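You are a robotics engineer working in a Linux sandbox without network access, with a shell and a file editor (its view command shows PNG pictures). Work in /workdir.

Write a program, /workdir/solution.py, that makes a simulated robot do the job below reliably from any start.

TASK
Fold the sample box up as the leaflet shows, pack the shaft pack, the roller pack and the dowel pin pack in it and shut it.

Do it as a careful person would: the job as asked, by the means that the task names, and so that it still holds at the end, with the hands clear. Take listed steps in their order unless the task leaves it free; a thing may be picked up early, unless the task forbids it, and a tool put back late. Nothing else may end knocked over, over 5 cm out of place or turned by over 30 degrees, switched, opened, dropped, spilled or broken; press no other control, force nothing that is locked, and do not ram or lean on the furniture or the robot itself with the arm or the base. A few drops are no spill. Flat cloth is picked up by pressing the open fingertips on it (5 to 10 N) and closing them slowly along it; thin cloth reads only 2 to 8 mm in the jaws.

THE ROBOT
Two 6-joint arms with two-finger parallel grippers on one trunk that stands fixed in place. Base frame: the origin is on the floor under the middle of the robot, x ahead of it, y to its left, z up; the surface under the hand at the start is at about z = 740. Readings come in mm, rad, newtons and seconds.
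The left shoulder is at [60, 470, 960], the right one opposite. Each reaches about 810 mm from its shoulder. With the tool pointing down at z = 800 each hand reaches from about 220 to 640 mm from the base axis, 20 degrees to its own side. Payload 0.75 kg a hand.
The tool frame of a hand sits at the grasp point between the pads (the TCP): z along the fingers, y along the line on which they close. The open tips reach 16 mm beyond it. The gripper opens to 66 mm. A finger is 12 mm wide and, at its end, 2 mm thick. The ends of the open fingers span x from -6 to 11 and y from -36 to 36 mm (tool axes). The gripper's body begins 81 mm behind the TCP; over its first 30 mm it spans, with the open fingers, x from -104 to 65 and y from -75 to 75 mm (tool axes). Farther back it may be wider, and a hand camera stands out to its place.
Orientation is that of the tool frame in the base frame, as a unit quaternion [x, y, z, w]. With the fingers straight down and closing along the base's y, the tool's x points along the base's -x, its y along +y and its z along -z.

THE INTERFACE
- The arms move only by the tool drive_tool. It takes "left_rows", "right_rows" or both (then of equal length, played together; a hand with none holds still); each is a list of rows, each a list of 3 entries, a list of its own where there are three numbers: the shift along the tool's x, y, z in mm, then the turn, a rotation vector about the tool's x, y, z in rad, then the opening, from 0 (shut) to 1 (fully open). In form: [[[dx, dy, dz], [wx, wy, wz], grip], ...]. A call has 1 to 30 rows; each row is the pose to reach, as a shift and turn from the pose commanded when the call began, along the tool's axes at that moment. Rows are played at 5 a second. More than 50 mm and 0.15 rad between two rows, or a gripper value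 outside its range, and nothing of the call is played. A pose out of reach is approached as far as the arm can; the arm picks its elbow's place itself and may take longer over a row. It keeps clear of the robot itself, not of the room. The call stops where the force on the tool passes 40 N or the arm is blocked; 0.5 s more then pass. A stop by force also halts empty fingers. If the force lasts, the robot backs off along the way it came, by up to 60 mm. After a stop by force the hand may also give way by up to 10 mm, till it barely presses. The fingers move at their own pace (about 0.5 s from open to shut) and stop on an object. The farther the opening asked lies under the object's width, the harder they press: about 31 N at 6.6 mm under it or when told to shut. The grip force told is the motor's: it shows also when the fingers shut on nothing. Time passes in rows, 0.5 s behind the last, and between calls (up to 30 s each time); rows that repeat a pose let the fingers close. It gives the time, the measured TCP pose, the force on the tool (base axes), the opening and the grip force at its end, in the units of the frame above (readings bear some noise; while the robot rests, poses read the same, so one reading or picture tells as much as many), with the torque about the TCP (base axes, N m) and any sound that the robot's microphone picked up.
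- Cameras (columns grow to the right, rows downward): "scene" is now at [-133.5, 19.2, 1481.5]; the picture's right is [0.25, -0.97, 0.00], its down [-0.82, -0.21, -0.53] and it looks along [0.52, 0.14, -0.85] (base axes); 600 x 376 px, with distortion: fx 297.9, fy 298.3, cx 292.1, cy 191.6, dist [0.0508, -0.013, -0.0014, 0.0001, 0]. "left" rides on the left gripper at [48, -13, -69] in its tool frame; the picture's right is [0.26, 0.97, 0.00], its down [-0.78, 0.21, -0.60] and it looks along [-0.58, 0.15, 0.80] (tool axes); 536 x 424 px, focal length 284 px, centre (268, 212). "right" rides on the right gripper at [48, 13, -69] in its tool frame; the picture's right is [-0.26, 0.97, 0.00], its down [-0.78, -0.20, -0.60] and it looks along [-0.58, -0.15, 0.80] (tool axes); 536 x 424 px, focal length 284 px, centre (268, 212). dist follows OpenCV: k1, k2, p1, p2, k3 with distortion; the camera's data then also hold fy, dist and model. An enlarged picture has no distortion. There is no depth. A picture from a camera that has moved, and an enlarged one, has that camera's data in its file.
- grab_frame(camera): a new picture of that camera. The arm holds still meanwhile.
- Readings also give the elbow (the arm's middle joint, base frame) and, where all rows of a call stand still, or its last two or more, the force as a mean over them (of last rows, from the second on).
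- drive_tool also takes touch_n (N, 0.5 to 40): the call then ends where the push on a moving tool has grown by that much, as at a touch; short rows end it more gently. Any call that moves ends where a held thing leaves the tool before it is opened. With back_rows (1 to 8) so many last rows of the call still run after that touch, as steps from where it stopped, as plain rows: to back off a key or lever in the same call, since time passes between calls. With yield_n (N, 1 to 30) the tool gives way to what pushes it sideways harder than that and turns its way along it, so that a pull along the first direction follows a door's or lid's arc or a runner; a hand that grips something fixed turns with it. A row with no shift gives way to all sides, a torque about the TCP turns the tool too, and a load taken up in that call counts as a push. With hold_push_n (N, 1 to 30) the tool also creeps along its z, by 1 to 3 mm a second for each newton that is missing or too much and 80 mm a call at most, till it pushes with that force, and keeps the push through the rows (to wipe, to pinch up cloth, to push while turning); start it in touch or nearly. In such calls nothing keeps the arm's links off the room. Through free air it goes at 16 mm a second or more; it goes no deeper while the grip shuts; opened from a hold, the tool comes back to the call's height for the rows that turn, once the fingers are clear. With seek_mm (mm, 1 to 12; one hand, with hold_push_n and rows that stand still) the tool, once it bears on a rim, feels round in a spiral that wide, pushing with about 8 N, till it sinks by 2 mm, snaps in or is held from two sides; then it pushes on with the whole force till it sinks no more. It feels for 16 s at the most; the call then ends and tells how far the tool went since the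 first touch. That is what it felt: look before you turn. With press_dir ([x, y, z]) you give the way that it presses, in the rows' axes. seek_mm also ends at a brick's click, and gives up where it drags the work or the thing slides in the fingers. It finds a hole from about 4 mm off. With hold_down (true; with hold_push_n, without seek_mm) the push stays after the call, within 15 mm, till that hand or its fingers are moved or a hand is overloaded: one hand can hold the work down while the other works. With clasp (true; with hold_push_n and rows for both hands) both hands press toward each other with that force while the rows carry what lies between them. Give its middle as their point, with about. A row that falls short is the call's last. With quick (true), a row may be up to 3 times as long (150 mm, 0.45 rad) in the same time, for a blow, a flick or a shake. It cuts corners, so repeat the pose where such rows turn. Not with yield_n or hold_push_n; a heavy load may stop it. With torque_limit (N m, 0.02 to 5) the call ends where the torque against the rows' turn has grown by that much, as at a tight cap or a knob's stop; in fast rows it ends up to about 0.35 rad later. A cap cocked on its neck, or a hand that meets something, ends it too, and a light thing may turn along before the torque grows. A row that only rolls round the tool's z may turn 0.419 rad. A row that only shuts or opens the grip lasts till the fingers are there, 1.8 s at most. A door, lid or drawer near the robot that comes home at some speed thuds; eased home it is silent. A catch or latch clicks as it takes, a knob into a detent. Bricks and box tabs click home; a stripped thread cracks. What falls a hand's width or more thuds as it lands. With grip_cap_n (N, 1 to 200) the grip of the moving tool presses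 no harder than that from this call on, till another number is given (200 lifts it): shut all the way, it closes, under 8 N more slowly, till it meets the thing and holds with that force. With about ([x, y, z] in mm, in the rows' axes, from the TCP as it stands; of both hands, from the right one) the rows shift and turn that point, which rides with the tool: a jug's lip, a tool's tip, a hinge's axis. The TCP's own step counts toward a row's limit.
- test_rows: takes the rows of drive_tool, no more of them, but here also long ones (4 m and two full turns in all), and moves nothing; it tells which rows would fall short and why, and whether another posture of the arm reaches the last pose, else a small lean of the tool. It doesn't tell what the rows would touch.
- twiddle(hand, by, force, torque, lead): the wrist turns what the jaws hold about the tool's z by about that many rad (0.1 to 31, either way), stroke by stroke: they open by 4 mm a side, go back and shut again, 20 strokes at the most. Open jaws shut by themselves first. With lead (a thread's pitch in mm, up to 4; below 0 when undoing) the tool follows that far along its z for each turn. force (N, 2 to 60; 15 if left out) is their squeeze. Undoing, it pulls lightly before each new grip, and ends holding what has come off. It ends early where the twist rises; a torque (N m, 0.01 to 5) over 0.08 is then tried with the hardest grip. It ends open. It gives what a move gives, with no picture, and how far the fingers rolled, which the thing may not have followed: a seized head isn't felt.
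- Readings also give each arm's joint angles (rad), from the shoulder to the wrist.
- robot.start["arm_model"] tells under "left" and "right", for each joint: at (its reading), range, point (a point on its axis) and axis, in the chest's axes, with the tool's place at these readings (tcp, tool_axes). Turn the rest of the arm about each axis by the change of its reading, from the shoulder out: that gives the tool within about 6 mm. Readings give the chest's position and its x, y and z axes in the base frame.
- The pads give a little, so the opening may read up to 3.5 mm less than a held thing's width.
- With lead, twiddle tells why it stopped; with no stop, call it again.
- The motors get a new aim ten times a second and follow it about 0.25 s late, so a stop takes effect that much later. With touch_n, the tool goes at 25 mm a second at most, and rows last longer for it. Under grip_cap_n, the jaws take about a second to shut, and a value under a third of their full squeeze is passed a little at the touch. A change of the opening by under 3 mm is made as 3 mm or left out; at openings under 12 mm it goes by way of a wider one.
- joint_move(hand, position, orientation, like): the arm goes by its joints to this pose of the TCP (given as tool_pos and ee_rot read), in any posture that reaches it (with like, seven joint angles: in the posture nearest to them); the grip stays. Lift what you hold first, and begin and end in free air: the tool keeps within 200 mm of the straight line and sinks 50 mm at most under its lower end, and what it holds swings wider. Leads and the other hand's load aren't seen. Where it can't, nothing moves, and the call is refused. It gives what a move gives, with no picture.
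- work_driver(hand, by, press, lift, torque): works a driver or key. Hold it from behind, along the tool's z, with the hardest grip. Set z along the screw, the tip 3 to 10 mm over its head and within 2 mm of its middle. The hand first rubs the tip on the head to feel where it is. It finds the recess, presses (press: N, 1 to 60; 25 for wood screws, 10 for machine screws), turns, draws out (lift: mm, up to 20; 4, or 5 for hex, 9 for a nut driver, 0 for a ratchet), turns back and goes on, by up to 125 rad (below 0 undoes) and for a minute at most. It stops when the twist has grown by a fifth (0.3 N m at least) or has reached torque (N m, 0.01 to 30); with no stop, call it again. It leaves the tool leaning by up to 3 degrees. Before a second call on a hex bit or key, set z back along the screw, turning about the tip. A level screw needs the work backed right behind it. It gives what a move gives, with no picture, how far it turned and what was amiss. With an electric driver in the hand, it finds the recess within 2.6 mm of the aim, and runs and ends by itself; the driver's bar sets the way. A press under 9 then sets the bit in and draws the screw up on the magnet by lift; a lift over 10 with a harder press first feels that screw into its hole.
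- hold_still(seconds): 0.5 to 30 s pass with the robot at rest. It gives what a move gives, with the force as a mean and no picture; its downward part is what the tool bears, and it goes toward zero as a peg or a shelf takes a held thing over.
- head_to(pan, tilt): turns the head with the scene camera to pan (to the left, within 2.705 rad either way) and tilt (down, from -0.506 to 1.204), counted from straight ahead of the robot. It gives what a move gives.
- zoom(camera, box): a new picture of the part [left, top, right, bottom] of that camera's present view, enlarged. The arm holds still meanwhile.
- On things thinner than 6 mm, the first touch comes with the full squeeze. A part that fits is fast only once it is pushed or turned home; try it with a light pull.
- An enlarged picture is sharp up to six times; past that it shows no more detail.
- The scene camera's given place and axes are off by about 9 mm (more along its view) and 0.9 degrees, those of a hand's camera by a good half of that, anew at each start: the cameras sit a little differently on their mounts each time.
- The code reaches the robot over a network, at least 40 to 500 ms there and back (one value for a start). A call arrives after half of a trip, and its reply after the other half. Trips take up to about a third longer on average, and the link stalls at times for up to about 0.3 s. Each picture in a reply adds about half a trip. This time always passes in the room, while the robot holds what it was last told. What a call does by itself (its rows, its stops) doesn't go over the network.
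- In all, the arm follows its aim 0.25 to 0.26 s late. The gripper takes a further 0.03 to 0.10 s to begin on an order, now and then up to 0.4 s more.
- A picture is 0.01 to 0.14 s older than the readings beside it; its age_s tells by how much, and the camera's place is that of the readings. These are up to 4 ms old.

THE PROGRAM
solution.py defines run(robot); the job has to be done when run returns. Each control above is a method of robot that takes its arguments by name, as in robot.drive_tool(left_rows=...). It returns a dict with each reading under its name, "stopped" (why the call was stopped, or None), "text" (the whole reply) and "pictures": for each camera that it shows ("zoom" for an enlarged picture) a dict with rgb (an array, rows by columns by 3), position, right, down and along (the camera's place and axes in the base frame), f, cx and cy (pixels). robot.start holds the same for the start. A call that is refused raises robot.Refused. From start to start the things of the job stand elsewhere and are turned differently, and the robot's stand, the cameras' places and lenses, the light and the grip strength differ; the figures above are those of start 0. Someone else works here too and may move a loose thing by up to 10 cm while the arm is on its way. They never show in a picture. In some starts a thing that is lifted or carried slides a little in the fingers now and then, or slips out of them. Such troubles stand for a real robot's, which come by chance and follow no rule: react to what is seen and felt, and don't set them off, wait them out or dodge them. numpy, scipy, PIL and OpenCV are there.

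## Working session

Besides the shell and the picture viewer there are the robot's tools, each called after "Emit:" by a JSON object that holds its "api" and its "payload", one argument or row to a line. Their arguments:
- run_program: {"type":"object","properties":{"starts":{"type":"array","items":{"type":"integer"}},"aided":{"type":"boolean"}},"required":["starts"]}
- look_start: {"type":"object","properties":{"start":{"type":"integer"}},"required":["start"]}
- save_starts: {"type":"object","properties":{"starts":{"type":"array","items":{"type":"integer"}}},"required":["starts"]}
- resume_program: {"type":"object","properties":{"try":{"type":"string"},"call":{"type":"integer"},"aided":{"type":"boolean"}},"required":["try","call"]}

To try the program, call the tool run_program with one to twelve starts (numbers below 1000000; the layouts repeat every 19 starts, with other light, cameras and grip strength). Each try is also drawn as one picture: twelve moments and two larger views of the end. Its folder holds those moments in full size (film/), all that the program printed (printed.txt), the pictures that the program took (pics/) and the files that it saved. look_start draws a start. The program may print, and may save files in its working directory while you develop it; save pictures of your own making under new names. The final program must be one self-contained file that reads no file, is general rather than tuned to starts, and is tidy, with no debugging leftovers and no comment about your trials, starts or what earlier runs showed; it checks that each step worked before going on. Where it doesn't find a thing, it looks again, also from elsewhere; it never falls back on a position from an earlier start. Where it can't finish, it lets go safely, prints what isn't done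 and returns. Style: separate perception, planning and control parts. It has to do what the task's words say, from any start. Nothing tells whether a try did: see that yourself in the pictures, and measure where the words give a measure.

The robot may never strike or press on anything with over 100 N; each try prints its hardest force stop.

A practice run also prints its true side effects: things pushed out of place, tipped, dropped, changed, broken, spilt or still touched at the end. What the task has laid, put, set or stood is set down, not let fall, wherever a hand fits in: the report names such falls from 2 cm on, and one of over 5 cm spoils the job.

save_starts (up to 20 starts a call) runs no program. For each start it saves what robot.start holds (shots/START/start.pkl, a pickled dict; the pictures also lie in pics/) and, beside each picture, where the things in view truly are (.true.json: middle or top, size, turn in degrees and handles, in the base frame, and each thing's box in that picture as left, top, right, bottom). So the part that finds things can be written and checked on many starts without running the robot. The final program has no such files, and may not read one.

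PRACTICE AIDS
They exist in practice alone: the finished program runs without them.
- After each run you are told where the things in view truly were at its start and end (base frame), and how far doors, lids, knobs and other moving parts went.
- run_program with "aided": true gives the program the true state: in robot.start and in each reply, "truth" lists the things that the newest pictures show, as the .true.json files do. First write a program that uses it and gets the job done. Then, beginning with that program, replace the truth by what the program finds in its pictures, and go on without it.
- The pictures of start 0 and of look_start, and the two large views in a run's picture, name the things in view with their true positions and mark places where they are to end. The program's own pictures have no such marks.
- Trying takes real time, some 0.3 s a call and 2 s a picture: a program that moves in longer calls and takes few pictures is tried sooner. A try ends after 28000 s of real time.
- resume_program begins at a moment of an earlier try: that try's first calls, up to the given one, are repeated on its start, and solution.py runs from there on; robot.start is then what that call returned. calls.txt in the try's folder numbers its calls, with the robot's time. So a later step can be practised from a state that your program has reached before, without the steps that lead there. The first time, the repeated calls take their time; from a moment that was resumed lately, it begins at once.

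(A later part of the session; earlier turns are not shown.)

View /tmp/m.png

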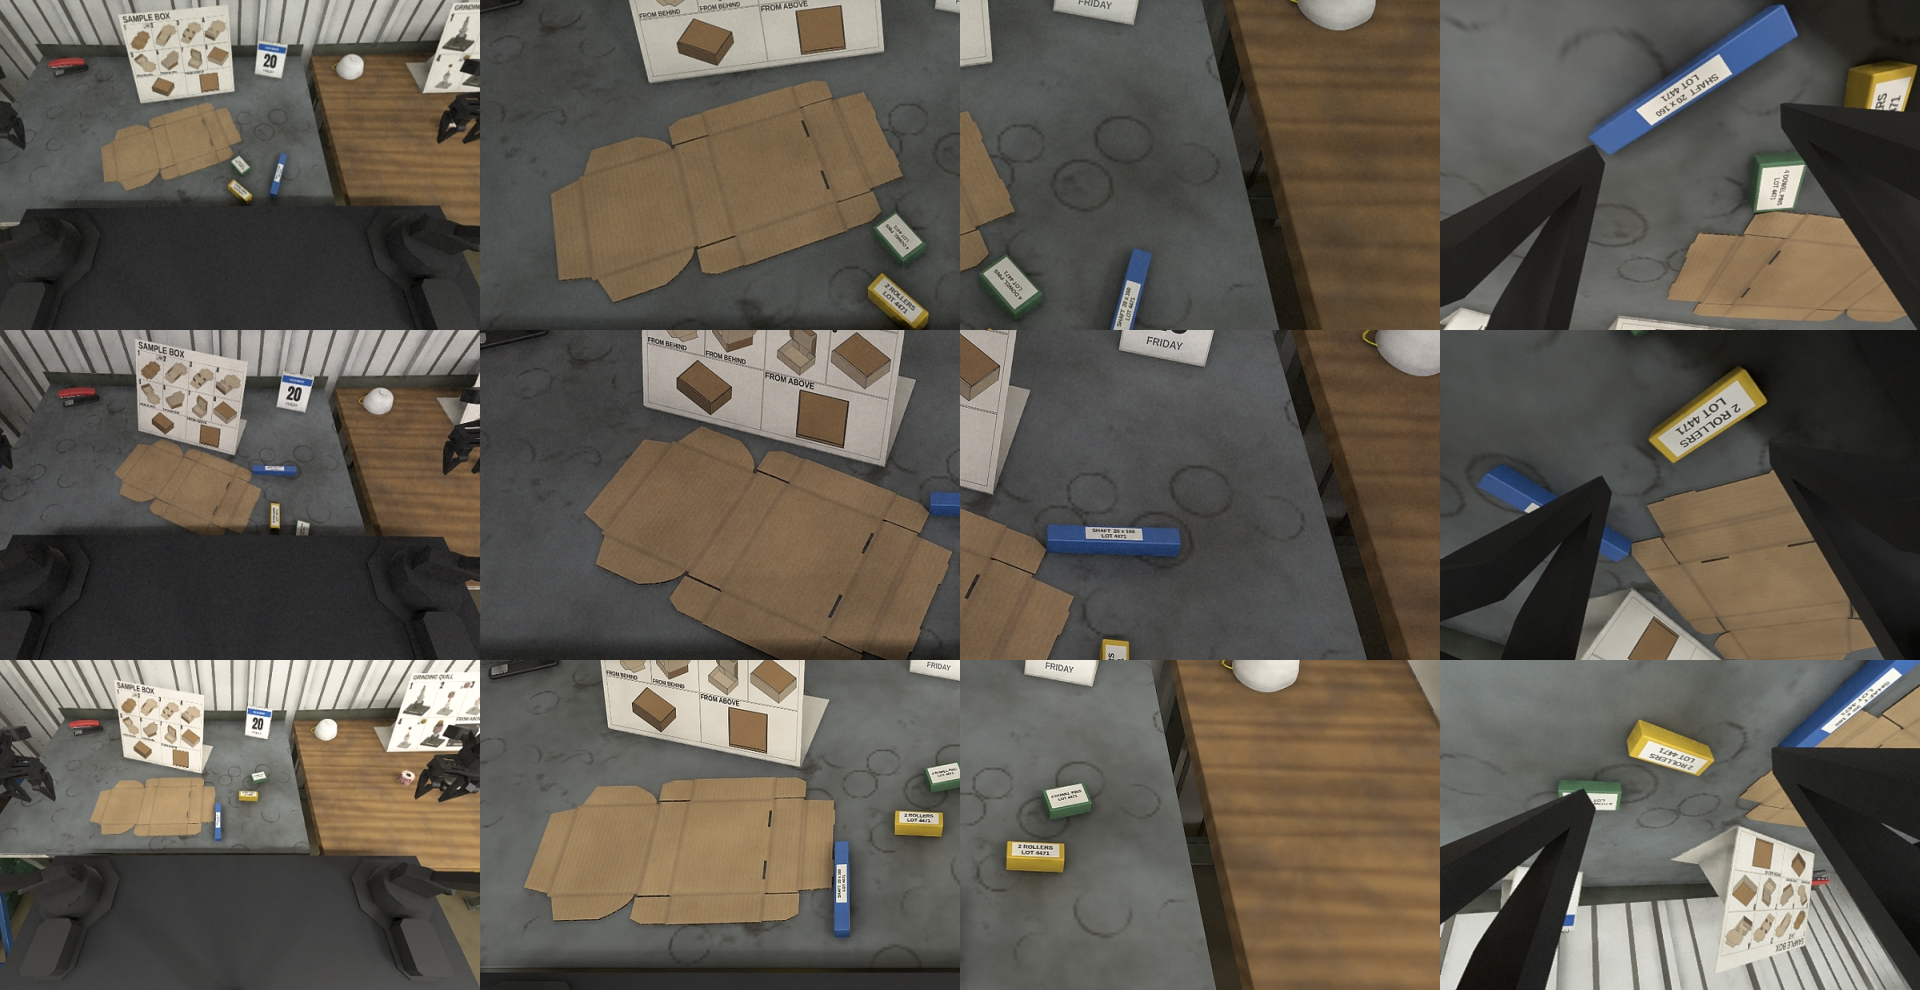

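```bash
cd /workdir && ls && wc -l src/*.py exp.py
```

```text
__pycache__
blank_rect.png
cal14.pkl
cal7.pkl
devdraw.py
devutil.py
dr
dry.py
exp.py
exp_data.py
exp_head.py
exp_lift.py
exp_old18.py
exp_sides.py
geo.py
lg
m.png
mk
mont.py
pics
runs
shots
solution.py
src
start0
t1.py
t2.py
t3.py
t4.py
t5.py
t6.py
t7.py
t8.py
  126 src/base.py
  174 src/control.py
   82 src/dev.py
   48 src/eyes.py
  219 src/job.py
   90 src/model.py
  157 src/plan.py
  261 src/vision.py
   86 exp.py
 1243 total
```

```bash
cd /workdir && cat src/base.py src/model.py src/control.py
```

```text
import math
import re
import numpy as np
import cv2
from scipy.spatial.transform import Rotation

TABLE = 740.0
TIP, OPEN = 16.0, 66.0
HANDS = ("left", "right")
UP = np.array([0.0, 0.0, 1.0])


def unit(v):
    v = np.asarray(v, float)
    return v / np.linalg.norm(v)


def pose(rotation=None, position=(0, 0, 0)):
    T = np.eye(4)
    if rotation is not None:
        T[:3, :3] = rotation
    T[:3, 3] = position
    return T


def inv(T):
    return pose(T[:3, :3].T, -T[:3, :3].T @ T[:3, 3])


def apply(T, points):
    return np.asarray(points, float) @ T[:3, :3].T + T[:3, 3]


def rot(vector):
    return cv2.Rodrigues(np.asarray(vector, float))[0]


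def rotvec(R):
    return Rotation.from_matrix(R).as_rotvec()


def turn(axis, degrees, about=(0, 0, 0)):
    R = rot(unit(axis) * math.radians(degrees))
    about = np.asarray(about, float)
    return pose(R, about - R @ about)


def shift(*vector):
    return pose(None, np.ravel(vector))


def blend(A, B, t):
    R = A[:3, :3] @ rot(t * rotvec(A[:3, :3].T @ B[:3, :3]))
    return pose(R, (1 - t) * A[:3, 3] + t * B[:3, 3])


def gap(A, B):
    return np.linalg.norm(A[:3, 3] - B[:3, 3]), np.linalg.norm(rotvec(A[:3, :3].T @ B[:3, :3]))


def heading(degrees):
    return np.array([math.cos(math.radians(degrees)), math.sin(math.radians(degrees)), 0.0])


def aim(azimuth, tilt, roll=0.0):
    """Tool axes: fingers lean by tilt from straight down toward azimuth; roll 0 has the camera underneath."""
    d = heading(azimuth)
    s, c = math.sin(math.radians(tilt)), math.cos(math.radians(tilt))
    z, x = d * s - UP * c, -d * c - UP * s
    return np.column_stack([x, np.cross(z, x), z]) @ rot([0, 0, math.radians(roll)])


def tool_at(point, R, tool_point=(0, 0, TIP)):
    return pose(R, np.asarray(point, float) - R @ np.asarray(tool_point, float))


SHOULDER = {"left": np.array([60.0, 470.0, 960.0]), "right": np.array([60.0, -470.0, 960.0])}
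UPPER, FORE, WRIST, CRANK = 305.94, 300.0, 199.8, math.atan2(60, 300)
LIMITS = np.array([[-3.054, 3.054], [-1.815, 1.2217], [0.035, 3.106], [-3.054, 3.054], [-1.832, 2.199], [-3.054, 3.054]])
SIDE = {"left": -1.0, "right": 1.0}
X_AXIS, Y_AXIS = np.array([1.0, 0.0, 0.0]), np.array([0.0, 1.0, 0.0])


def joints_for(hand, T):
    """Elbow-up joint angles for a tool pose, or None where the wrist is out of reach."""
    w = T[:3, 3] - WRIST * T[:3, 2] - SHOULDER[hand]
    r, d = math.hypot(w[0], w[1]), np.linalg.norm(w)
    if not 80 < d < UPPER + FORE - 0.5:
        return None
    waist = math.atan2(w[1], w[0])
    upper = math.atan2(r, w[2]) - math.acos((UPPER ** 2 + d * d - FORE ** 2) / (2 * UPPER * d))
    fore = math.atan2(r, w[2]) + math.acos((FORE ** 2 + d * d - UPPER ** 2) / (2 * FORE * d))
    M = (rot(UP * waist) @ rot(Y_AXIS * fore)).T @ T[:3, :3]
    pitch = math.acos(np.clip(M[2, 2], -1, 1))
    roll, twist = math.atan2(M[1, 2], M[0, 2]), math.atan2(M[2, 1], -M[2, 0])
    if abs(roll) > math.pi / 2 + 0.6:
        roll, pitch, twist = roll - math.copysign(math.pi, roll), -pitch, twist - math.copysign(math.pi, twist)
    s = SIDE[hand]
    return np.array([s * waist, upper - CRANK, fore - upper + CRANK, s * roll, pitch, s * twist])


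def forward(hand, q):
    """The tool's pose, and a point and an axis for each joint."""
    s = SIDE[hand]
    R, p, points, axes = np.eye(3), SHOULDER[hand], [], []
    links = ((0, 0, 0), (59.5, 0, 300.0), (0, 0, FORE), (0, 0, 0), (0, 0, 0), (0, 0, WRIST))
    for angle, axis, link in zip(q, (UP * s, Y_AXIS, Y_AXIS, UP * s, Y_AXIS, UP * s), links):
        points.append(p)
        axes.append(R @ axis)
        R = R @ rot(axis * angle)
        p = p + R @ link
    return pose(R, p), np.array(points), np.array(axes)


def levers(hand, q, tool_point):
    """Joint torques (N m) per newton along x, y and z at a point of the tool."""
    T, points, axes = forward(hand, q)
    return np.cross(axes, apply(T, tool_point) - points) / 1000


def margin(hand, T):
    """Smallest distance of any joint from its end (rad); negative where the pose can't be had."""
    q = joints_for(hand, T)
    if q is None:
        return -1.0
    return float(min((q - LIMITS[:, 0]).min(), (LIMITS[:, 1] - q).min(), q[2] - CRANK - 0.15))


CARD = 3.0
HALF_U, HALF_V, WALL = 96.5, 81.5, 53.0


class Panel:
    """A flat piece of the blank: outline (u, v) with a flag for each cut edge, and its crease."""

    def __init__(self, parent, crease, axis, outline, cut, mirror=(1, 1)):
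        m = np.array(mirror, float)
        self.parent, self.outline, self.cut = parent, np.array(outline, float) * m, cut
        self.crease = np.append(np.array(crease, float) * m, CARD / 2)
        self.axis = np.append(np.array(axis, float) * m[::-1], 0.0)
        edges = np.roll(self.outline, -1, 0) - self.outline
        normals = np.column_stack([edges[:, 1], -edges[:, 0]]) / np.linalg.norm(edges, axis=1)[:, None]
        self.normals = normals * np.sign(normals[0] @ (self.outline[0] - self.outline.mean(0)))
        self.offsets = (self.normals * self.outline).sum(1)


def strip(u0, u1, v0, v1):
    return [(-u0, v0), (u0, v0), (u1, v1), (-u1, v1)]


def make_panels():
    panels = {
        "base": Panel(None, (0, 0), (1, 0), strip(96.5, 96.5, -81.5, 81.5), "...."),
        "front": Panel("base", (0, -81.5), (-1, 0), strip(98, 98, -81.5, -134.5), ".c.c"),
        "top": Panel("front", (0, -134.5), (-1, 0), strip(93.5, 93.5, -134.5, -141.5), ".c.c"),
        "inner": Panel("top", (0, -141.5), (-1, 0), [(-93.4, -141.5), (93.4, -141.5), (91, -192), (71, -192), (35, -192),
                                                    (-35, -192), (-71, -192), (-91, -192)], ".cc.c.cc"),
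        "back": Panel("base", (0, 81.5), (1, 0), strip(96.5, 96.5, 81.5, 134.5), ".c.c"),
        "lid": Panel("back", (0, 134.5), (1, 0), strip(92.3, 92.3, 134.5, 287.5), "...."),
        "flap": Panel("lid", (0, 287.5), (1, 0), strip(87, 75.5, 287.5, 332.5), ".ccc"),
    }
    ear = [(99.7, 78.5), (147.6, 78.5), (147.6, 119), (138, 138.2), (99.7, 138.2)]
    wing = [(92.3, 141.7), (100.7, 143), (109, 148.2), (119.2, 158.6), (137, 190.5), (137, 263.6), (92.3, 280.8)]
    for tag, s in (("R", 1), ("L", -1)):
        panels["side" + tag] = Panel("base", (96.5, 0), (0, -1), [(96.5, -78.5), (149.5, -78.5), (149.5, 78.5), (96.5, 78.5)], ".c..", (s, 1))
        panels["earB" + tag] = Panel("side" + tag, (0, 78.5), (1, 0), ear, ".cccc", (s, 1))
        panels["earF" + tag] = Panel("side" + tag, (0, 78.5), (1, 0), ear, ".cccc", (s, -1))
        panels["wing" + tag] = Panel("lid", (92.3, 0), (0, -1), wing, "cccccc.", (s, 1))
        panels["tab" + tag] = Panel("inner", (0, -192), (-1, 0), [(35.6, -192), (70.6, -192), (69, -195), (37.2, -195)], "..c.", (s, 1))
    return panels


PANELS = make_panels()
SLOTS = [((s * 34.8, v), (s * 71.5, v), (0, n)) for s in (1, -1) for v, n in ((-72.5, -1), (-77.0, 1))] + \
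        [((s * u, -73.7), (s * u, -75.8), (s * n, 0)) for s in (1, -1) for u, n in ((34.8, 1), (71.5, -1))]


def fold(angles):
    """Pose of every panel in the box frame for the given crease angles (degrees, 0 is flat)."""
    frames = {}
    for name, p in PANELS.items():
        T = np.eye(4) if p.parent is None else frames[p.parent]
        frames[name] = T @ turn(p.axis, angles[name], p.crease) if angles.get(name) else T
    return frames


def rim_samples(spacing=5.0):
    """Points along the cut edges: panel names, places (u, v), directions along the edge and outward normals."""
    names, rows = [], []
    lines = [("base", np.array(a), np.array(b), np.array(n, float)) for a, b, n in SLOTS]
    for name, p in PANELS.items():
        lines += [(name, p.outline[i], p.outline[(i + 1) % len(p.outline)], p.normals[i]) for i, c in enumerate(p.cut) if c == "c"]
    for name, a, b, normal in lines:
        count = max(1, round(np.linalg.norm(b - a) / spacing))
        for t in (np.arange(count) + 0.5) / count:
            names.append(name)
            rows.append([a + t * (b - a), unit(b - a), normal])
    rows = np.pad(np.array(rows), ((0, 0), (0, 0), (0, 1)))
    return np.array(names), rows[:, 0], rows[:, 1], rows[:, 2]


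RIM_PANEL, RIM_POINT, RIM_ALONG, RIM_OUT = rim_samples()
RIM_INDEX = np.array([list(PANELS).index(n) for n in RIM_PANEL])


def hidden_by_card(eye, points, owners, frames):
    hidden = np.zeros(len(points), bool)
    for name, p in PANELS.items():
        back = inv(frames[name])
        e, q = apply(back, eye), apply(back, points)
        for level in (0.2, CARD - 0.2):
            t = (level - e[2]) / np.where(np.abs(q[:, 2] - e[2]) < 1e-6, 1e-6, q[:, 2] - e[2])
            hit = e[:2] + t[:, None] * (q[:, :2] - e[:2])
            inside = (hit @ p.normals.T < p.offsets + 0.3).all(1)
            hidden |= inside & (t > 0) & (t < 0.998) & (owners != name)
    return hidden


class Stopped(Exception):
    """A move ended early: a force stop, or a pose out of reach."""


STIFFNESS = np.array([43.0, 265.0, 227.0, 120.0, 120.0, 10.4])


class Step:
    """A point of a path: the tool's pose, the opening (mm) and the force (N) it exerts at a tool point. None keeps what was."""

    def __init__(self, pose=None, width=None, force=None, at=None):
        self.pose, self.width, self.force, self.at = pose, width, force, at

    def after(self, before):
        return Step(*(b if a is None else a for a, b in zip(vars(self).values(), vars(before).values())))

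    def toward(self, other, t):
        force, at = ((1 - t) * np.asarray(a, float) + t * np.asarray(b, float) for a, b in ((self.force, other.force), (self.at, other.at)))
        return Step(blend(self.pose, other.pose, t), other.width, force, at)


def joints_near(hand, T, near):
    """Of the two wrist postures for a pose, the one nearer to the given joint angles."""
    q = joints_for(hand, T)
    if q is None:
        return None
    other = q * [1, 1, 1, 1, -1, 1] - np.array([0, 0, 0, 1, 0, 1]) * np.copysign(math.pi, q)
    return min((q, other), key=lambda c: np.abs(c - near)[3:].sum())


def lag(q, way):
    """How far the joints rest from their command, by friction and weight, after moving this way (-1 to 1 each)."""
    upper, fore = UPPER * math.sin(q[1] + CRANK), FORE * math.sin(q[1] + q[2])
    hand = WRIST * (math.sin(q[1] + q[2]) * math.cos(q[4]) + math.cos(q[1] + q[2]) * math.sin(q[4]) * math.cos(q[3]))
    rising = np.array([-0.07, 0.38, -0.15, -0.30, -0.22, -0.22])
    falling = np.array([0.13, 2.05 + 0.004 * (upper + fore - 500), 0.75 + 0.0035 * (fore + hand - 300), 0.05, 0.25, 0.25])
    return np.radians(rising * (1 + way) + falling * (1 - way)) / 2


class Arm:
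    """What is known of one arm: its readings and its last command."""

    def __init__(self, hand):
        self.hand = hand
        self.way, self.trim = np.zeros(6), np.zeros(6)
        self.q = self.read = self.width = self.force = self.command = self.step = self.wanted = self.driven = None

    def take(self, reply):
        h = self.hand
        self.q = np.delete(np.array(reply[h + "_joint angles"], float), 2)
        self.read = pose(forward(h, self.q)[0][:3, :3], reply[h + "_tool_pos"])
        self.width = reply[h + "_width"]
        self.force = np.array(reply.get(h + "_mean force", reply[h + "_ft_force"]))


class Control:
    """Moves the hands along true poses, making up for joint offsets, friction and the joints' give."""

    def __init__(self, robot, world):
        self.robot, self.world, self.carrying = robot, world, False
        self.arms = {h: Arm(h) for h in HANDS}
        self.take(robot.start)
        for hand in HANDS:
            self.restart(hand, OPEN)

    def take(self, reply):
        self.reply = reply
        for arm in self.arms.values():
            arm.take(reply)

    def restart(self, hand, width):
        """Takes the measured pose for the commanded one, as the robot does after a stop."""
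        arm = self.arms[hand]
        arm.command, arm.wanted, arm.driven, arm.trim = arm.read.copy(), arm.q.copy(), arm.q.copy(), np.zeros(6)
        arm.step = Step(self.tool(hand), width, np.zeros(3), (0, 0, TIP))

    def tool(self, hand):
        arm = self.arms[hand]
        return self.world.tool(hand, arm.q, arm.read)

    def goal(self, hand):
        return self.arms[hand].step.pose

    def miss(self, hand):
        """How far the fingertips are from where they should be."""
        return apply(self.tool(hand), (0, 0, TIP)) - apply(self.goal(hand), (0, 0, TIP))

    def readings_for(self, hand, T, near=None):
        q = joints_for(hand, T) if near is None else joints_near(hand, T, near)
        if q is None:
            raise Stopped(f"the {hand} hand can't reach {np.round(T[:3, 3])}")
        return q - self.world.joint_error(hand, q)

    def jump(self, hand, T):
        """Goes to a pose by the joints, through free air."""
        arm = self.arms[hand]
        q = self.readings_for(hand, T)
        way = np.clip((q - arm.q) / 0.01, -1, 1)
        C = forward(hand, q - lag(q, way))[0]
        self.take(self.robot.joint_move(hand=hand, position=C[:3, 3].tolist(), like=np.insert(q, 2, 0).tolist(),
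                                        orientation=Rotation.from_matrix(C[:3, :3]).as_quat().tolist()))
        arm.command, arm.wanted, arm.driven, arm.way, arm.trim = C, q, q, way, np.zeros(6)
        arm.step = Step(T, force=np.zeros(3)).after(arm.step)

    def go(self, hand, *path, **options):
        self.play({hand: path}, **options)

    def settle(self, hand, within=2.0, tries=3, level=False):
        """Adds to the command what the joints fall short by, until the fingertips are in place (level: at any height)."""
        arm = self.arms[hand]
        for _ in range(tries):
            miss = self.miss(hand) * (1, 1, not level)
            if np.linalg.norm(miss) < within:
                break
            error = self.readings_for(hand, shift(-miss) @ self.tool(hand) if level else self.goal(hand), arm.q) - arm.q
            sticky = np.array([False, True, True, False, False, False])
            beyond = error * arm.way < 0
            clear = np.abs(error) > np.radians(np.where(sticky & beyond, 0.25, 0.05))
            arm.trim = arm.trim + error * (clear & ~(sticky & beyond))
            arm.way = np.where(clear, np.sign(error), arm.way)
            self.go(hand, Step(), hold=1, trimmed=True)

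    def play(self, paths, step=30.0, spin=0.11, hold=0, trimmed=False, **options):
        """Plays paths (poses or Steps) for one hand or both; step and spin are the most that a row moves."""
        rows = self.rows(paths, step, spin, hold, trimmed)
        for first in range(0, len(next(iter(rows.values()))), 30):
            chunk = {h: r[first:first + 30] for h, r in rows.items()}
            arguments = {}
            for h, part in chunk.items():
                moves = [(inv(self.arms[h].command) @ row["command"], row["step"].width / OPEN) for row in part]
                arguments[h + "_rows"] = [[D[:3, 3].tolist(), rotvec(D[:3, :3]).tolist(), float(g)] for D, g in moves]
            self.take(self.robot.drive_tool(**arguments, **options))
            for h, part in chunk.items():
                vars(self.arms[h]).update(part[-1])
            trouble = self.reply["stopped"] or next((v for k, v in self.reply.items() if "out of reach" in k), None)
            if trouble:
                for h in chunk:
                    self.restart(h, self.arms[h].step.width)
                if "left the tool" not in trouble or self.carrying:
                    raise Stopped(trouble)
                done = min(first + int(re.search(r"row (\d+)", trouble).group(1)), len(rows[h]) - 1)
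                return self.play({h: [row["step"] for row in r[done:]] for h, r in rows.items()}, step, spin, **options)

    def rows(self, paths, step, spin, hold, trimmed):
        now = {h: self.arms[h].step for h in paths}
        dense = {h: [] for h in paths}
        for i in range(max(len(p) for p in paths.values())):
            entries = {h: p[min(i, len(p) - 1)] for h, p in paths.items()}
            then = {h: (e if isinstance(e, Step) else Step(e)).after(now[h]) for h, e in entries.items()}
            sizes = [(*gap(now[h].pose, then[h].pose), np.linalg.norm(np.subtract(now[h].force, then[h].force))) for h in paths]
            count = max(1, math.ceil(np.max(np.array(sizes) / (step, spin, 5.0)) - 1e-6))
            for h in paths:
                dense[h] += [now[h].toward(then[h], k / count) for k in range(1, count + 1)]
            now = then
        rows = {h: [] for h in paths}
        for h in paths:
            arm = self.arms[h]
            q, last, way = arm.wanted, arm.driven, arm.way
            for k, s in enumerate(dense[h] + dense[h][-1:] * hold):
                q = self.readings_for(h, s.pose, q)
                trim = arm.trim * (1.0 if trimmed else max(0.0, 1 - (k + 1) / min(3, len(dense[h]))))
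                driven = q + levers(h, q, s.at) @ s.force / STIFFNESS
                way = np.clip(way + (driven - last) / math.radians(0.08), -1, 1)
                rows[h].append(dict(command=forward(h, driven + trim - lag(q, way))[0], step=s, wanted=q, driven=driven, way=way, trim=trim))
                last = driven
        for h in paths:
            commands = [self.arms[h].command] + [row["command"] for row in rows[h]]
            if (np.array([gap(a, b) for a, b in zip(commands, commands[1:])]) > (48.0, 0.147)).any():
                if spin < 0.02:
                    raise Stopped(f"the {h} wrist would have to swing round")
                return self.rows(paths, step * 0.75, spin * 0.75, hold, trimmed)
        return rows
```

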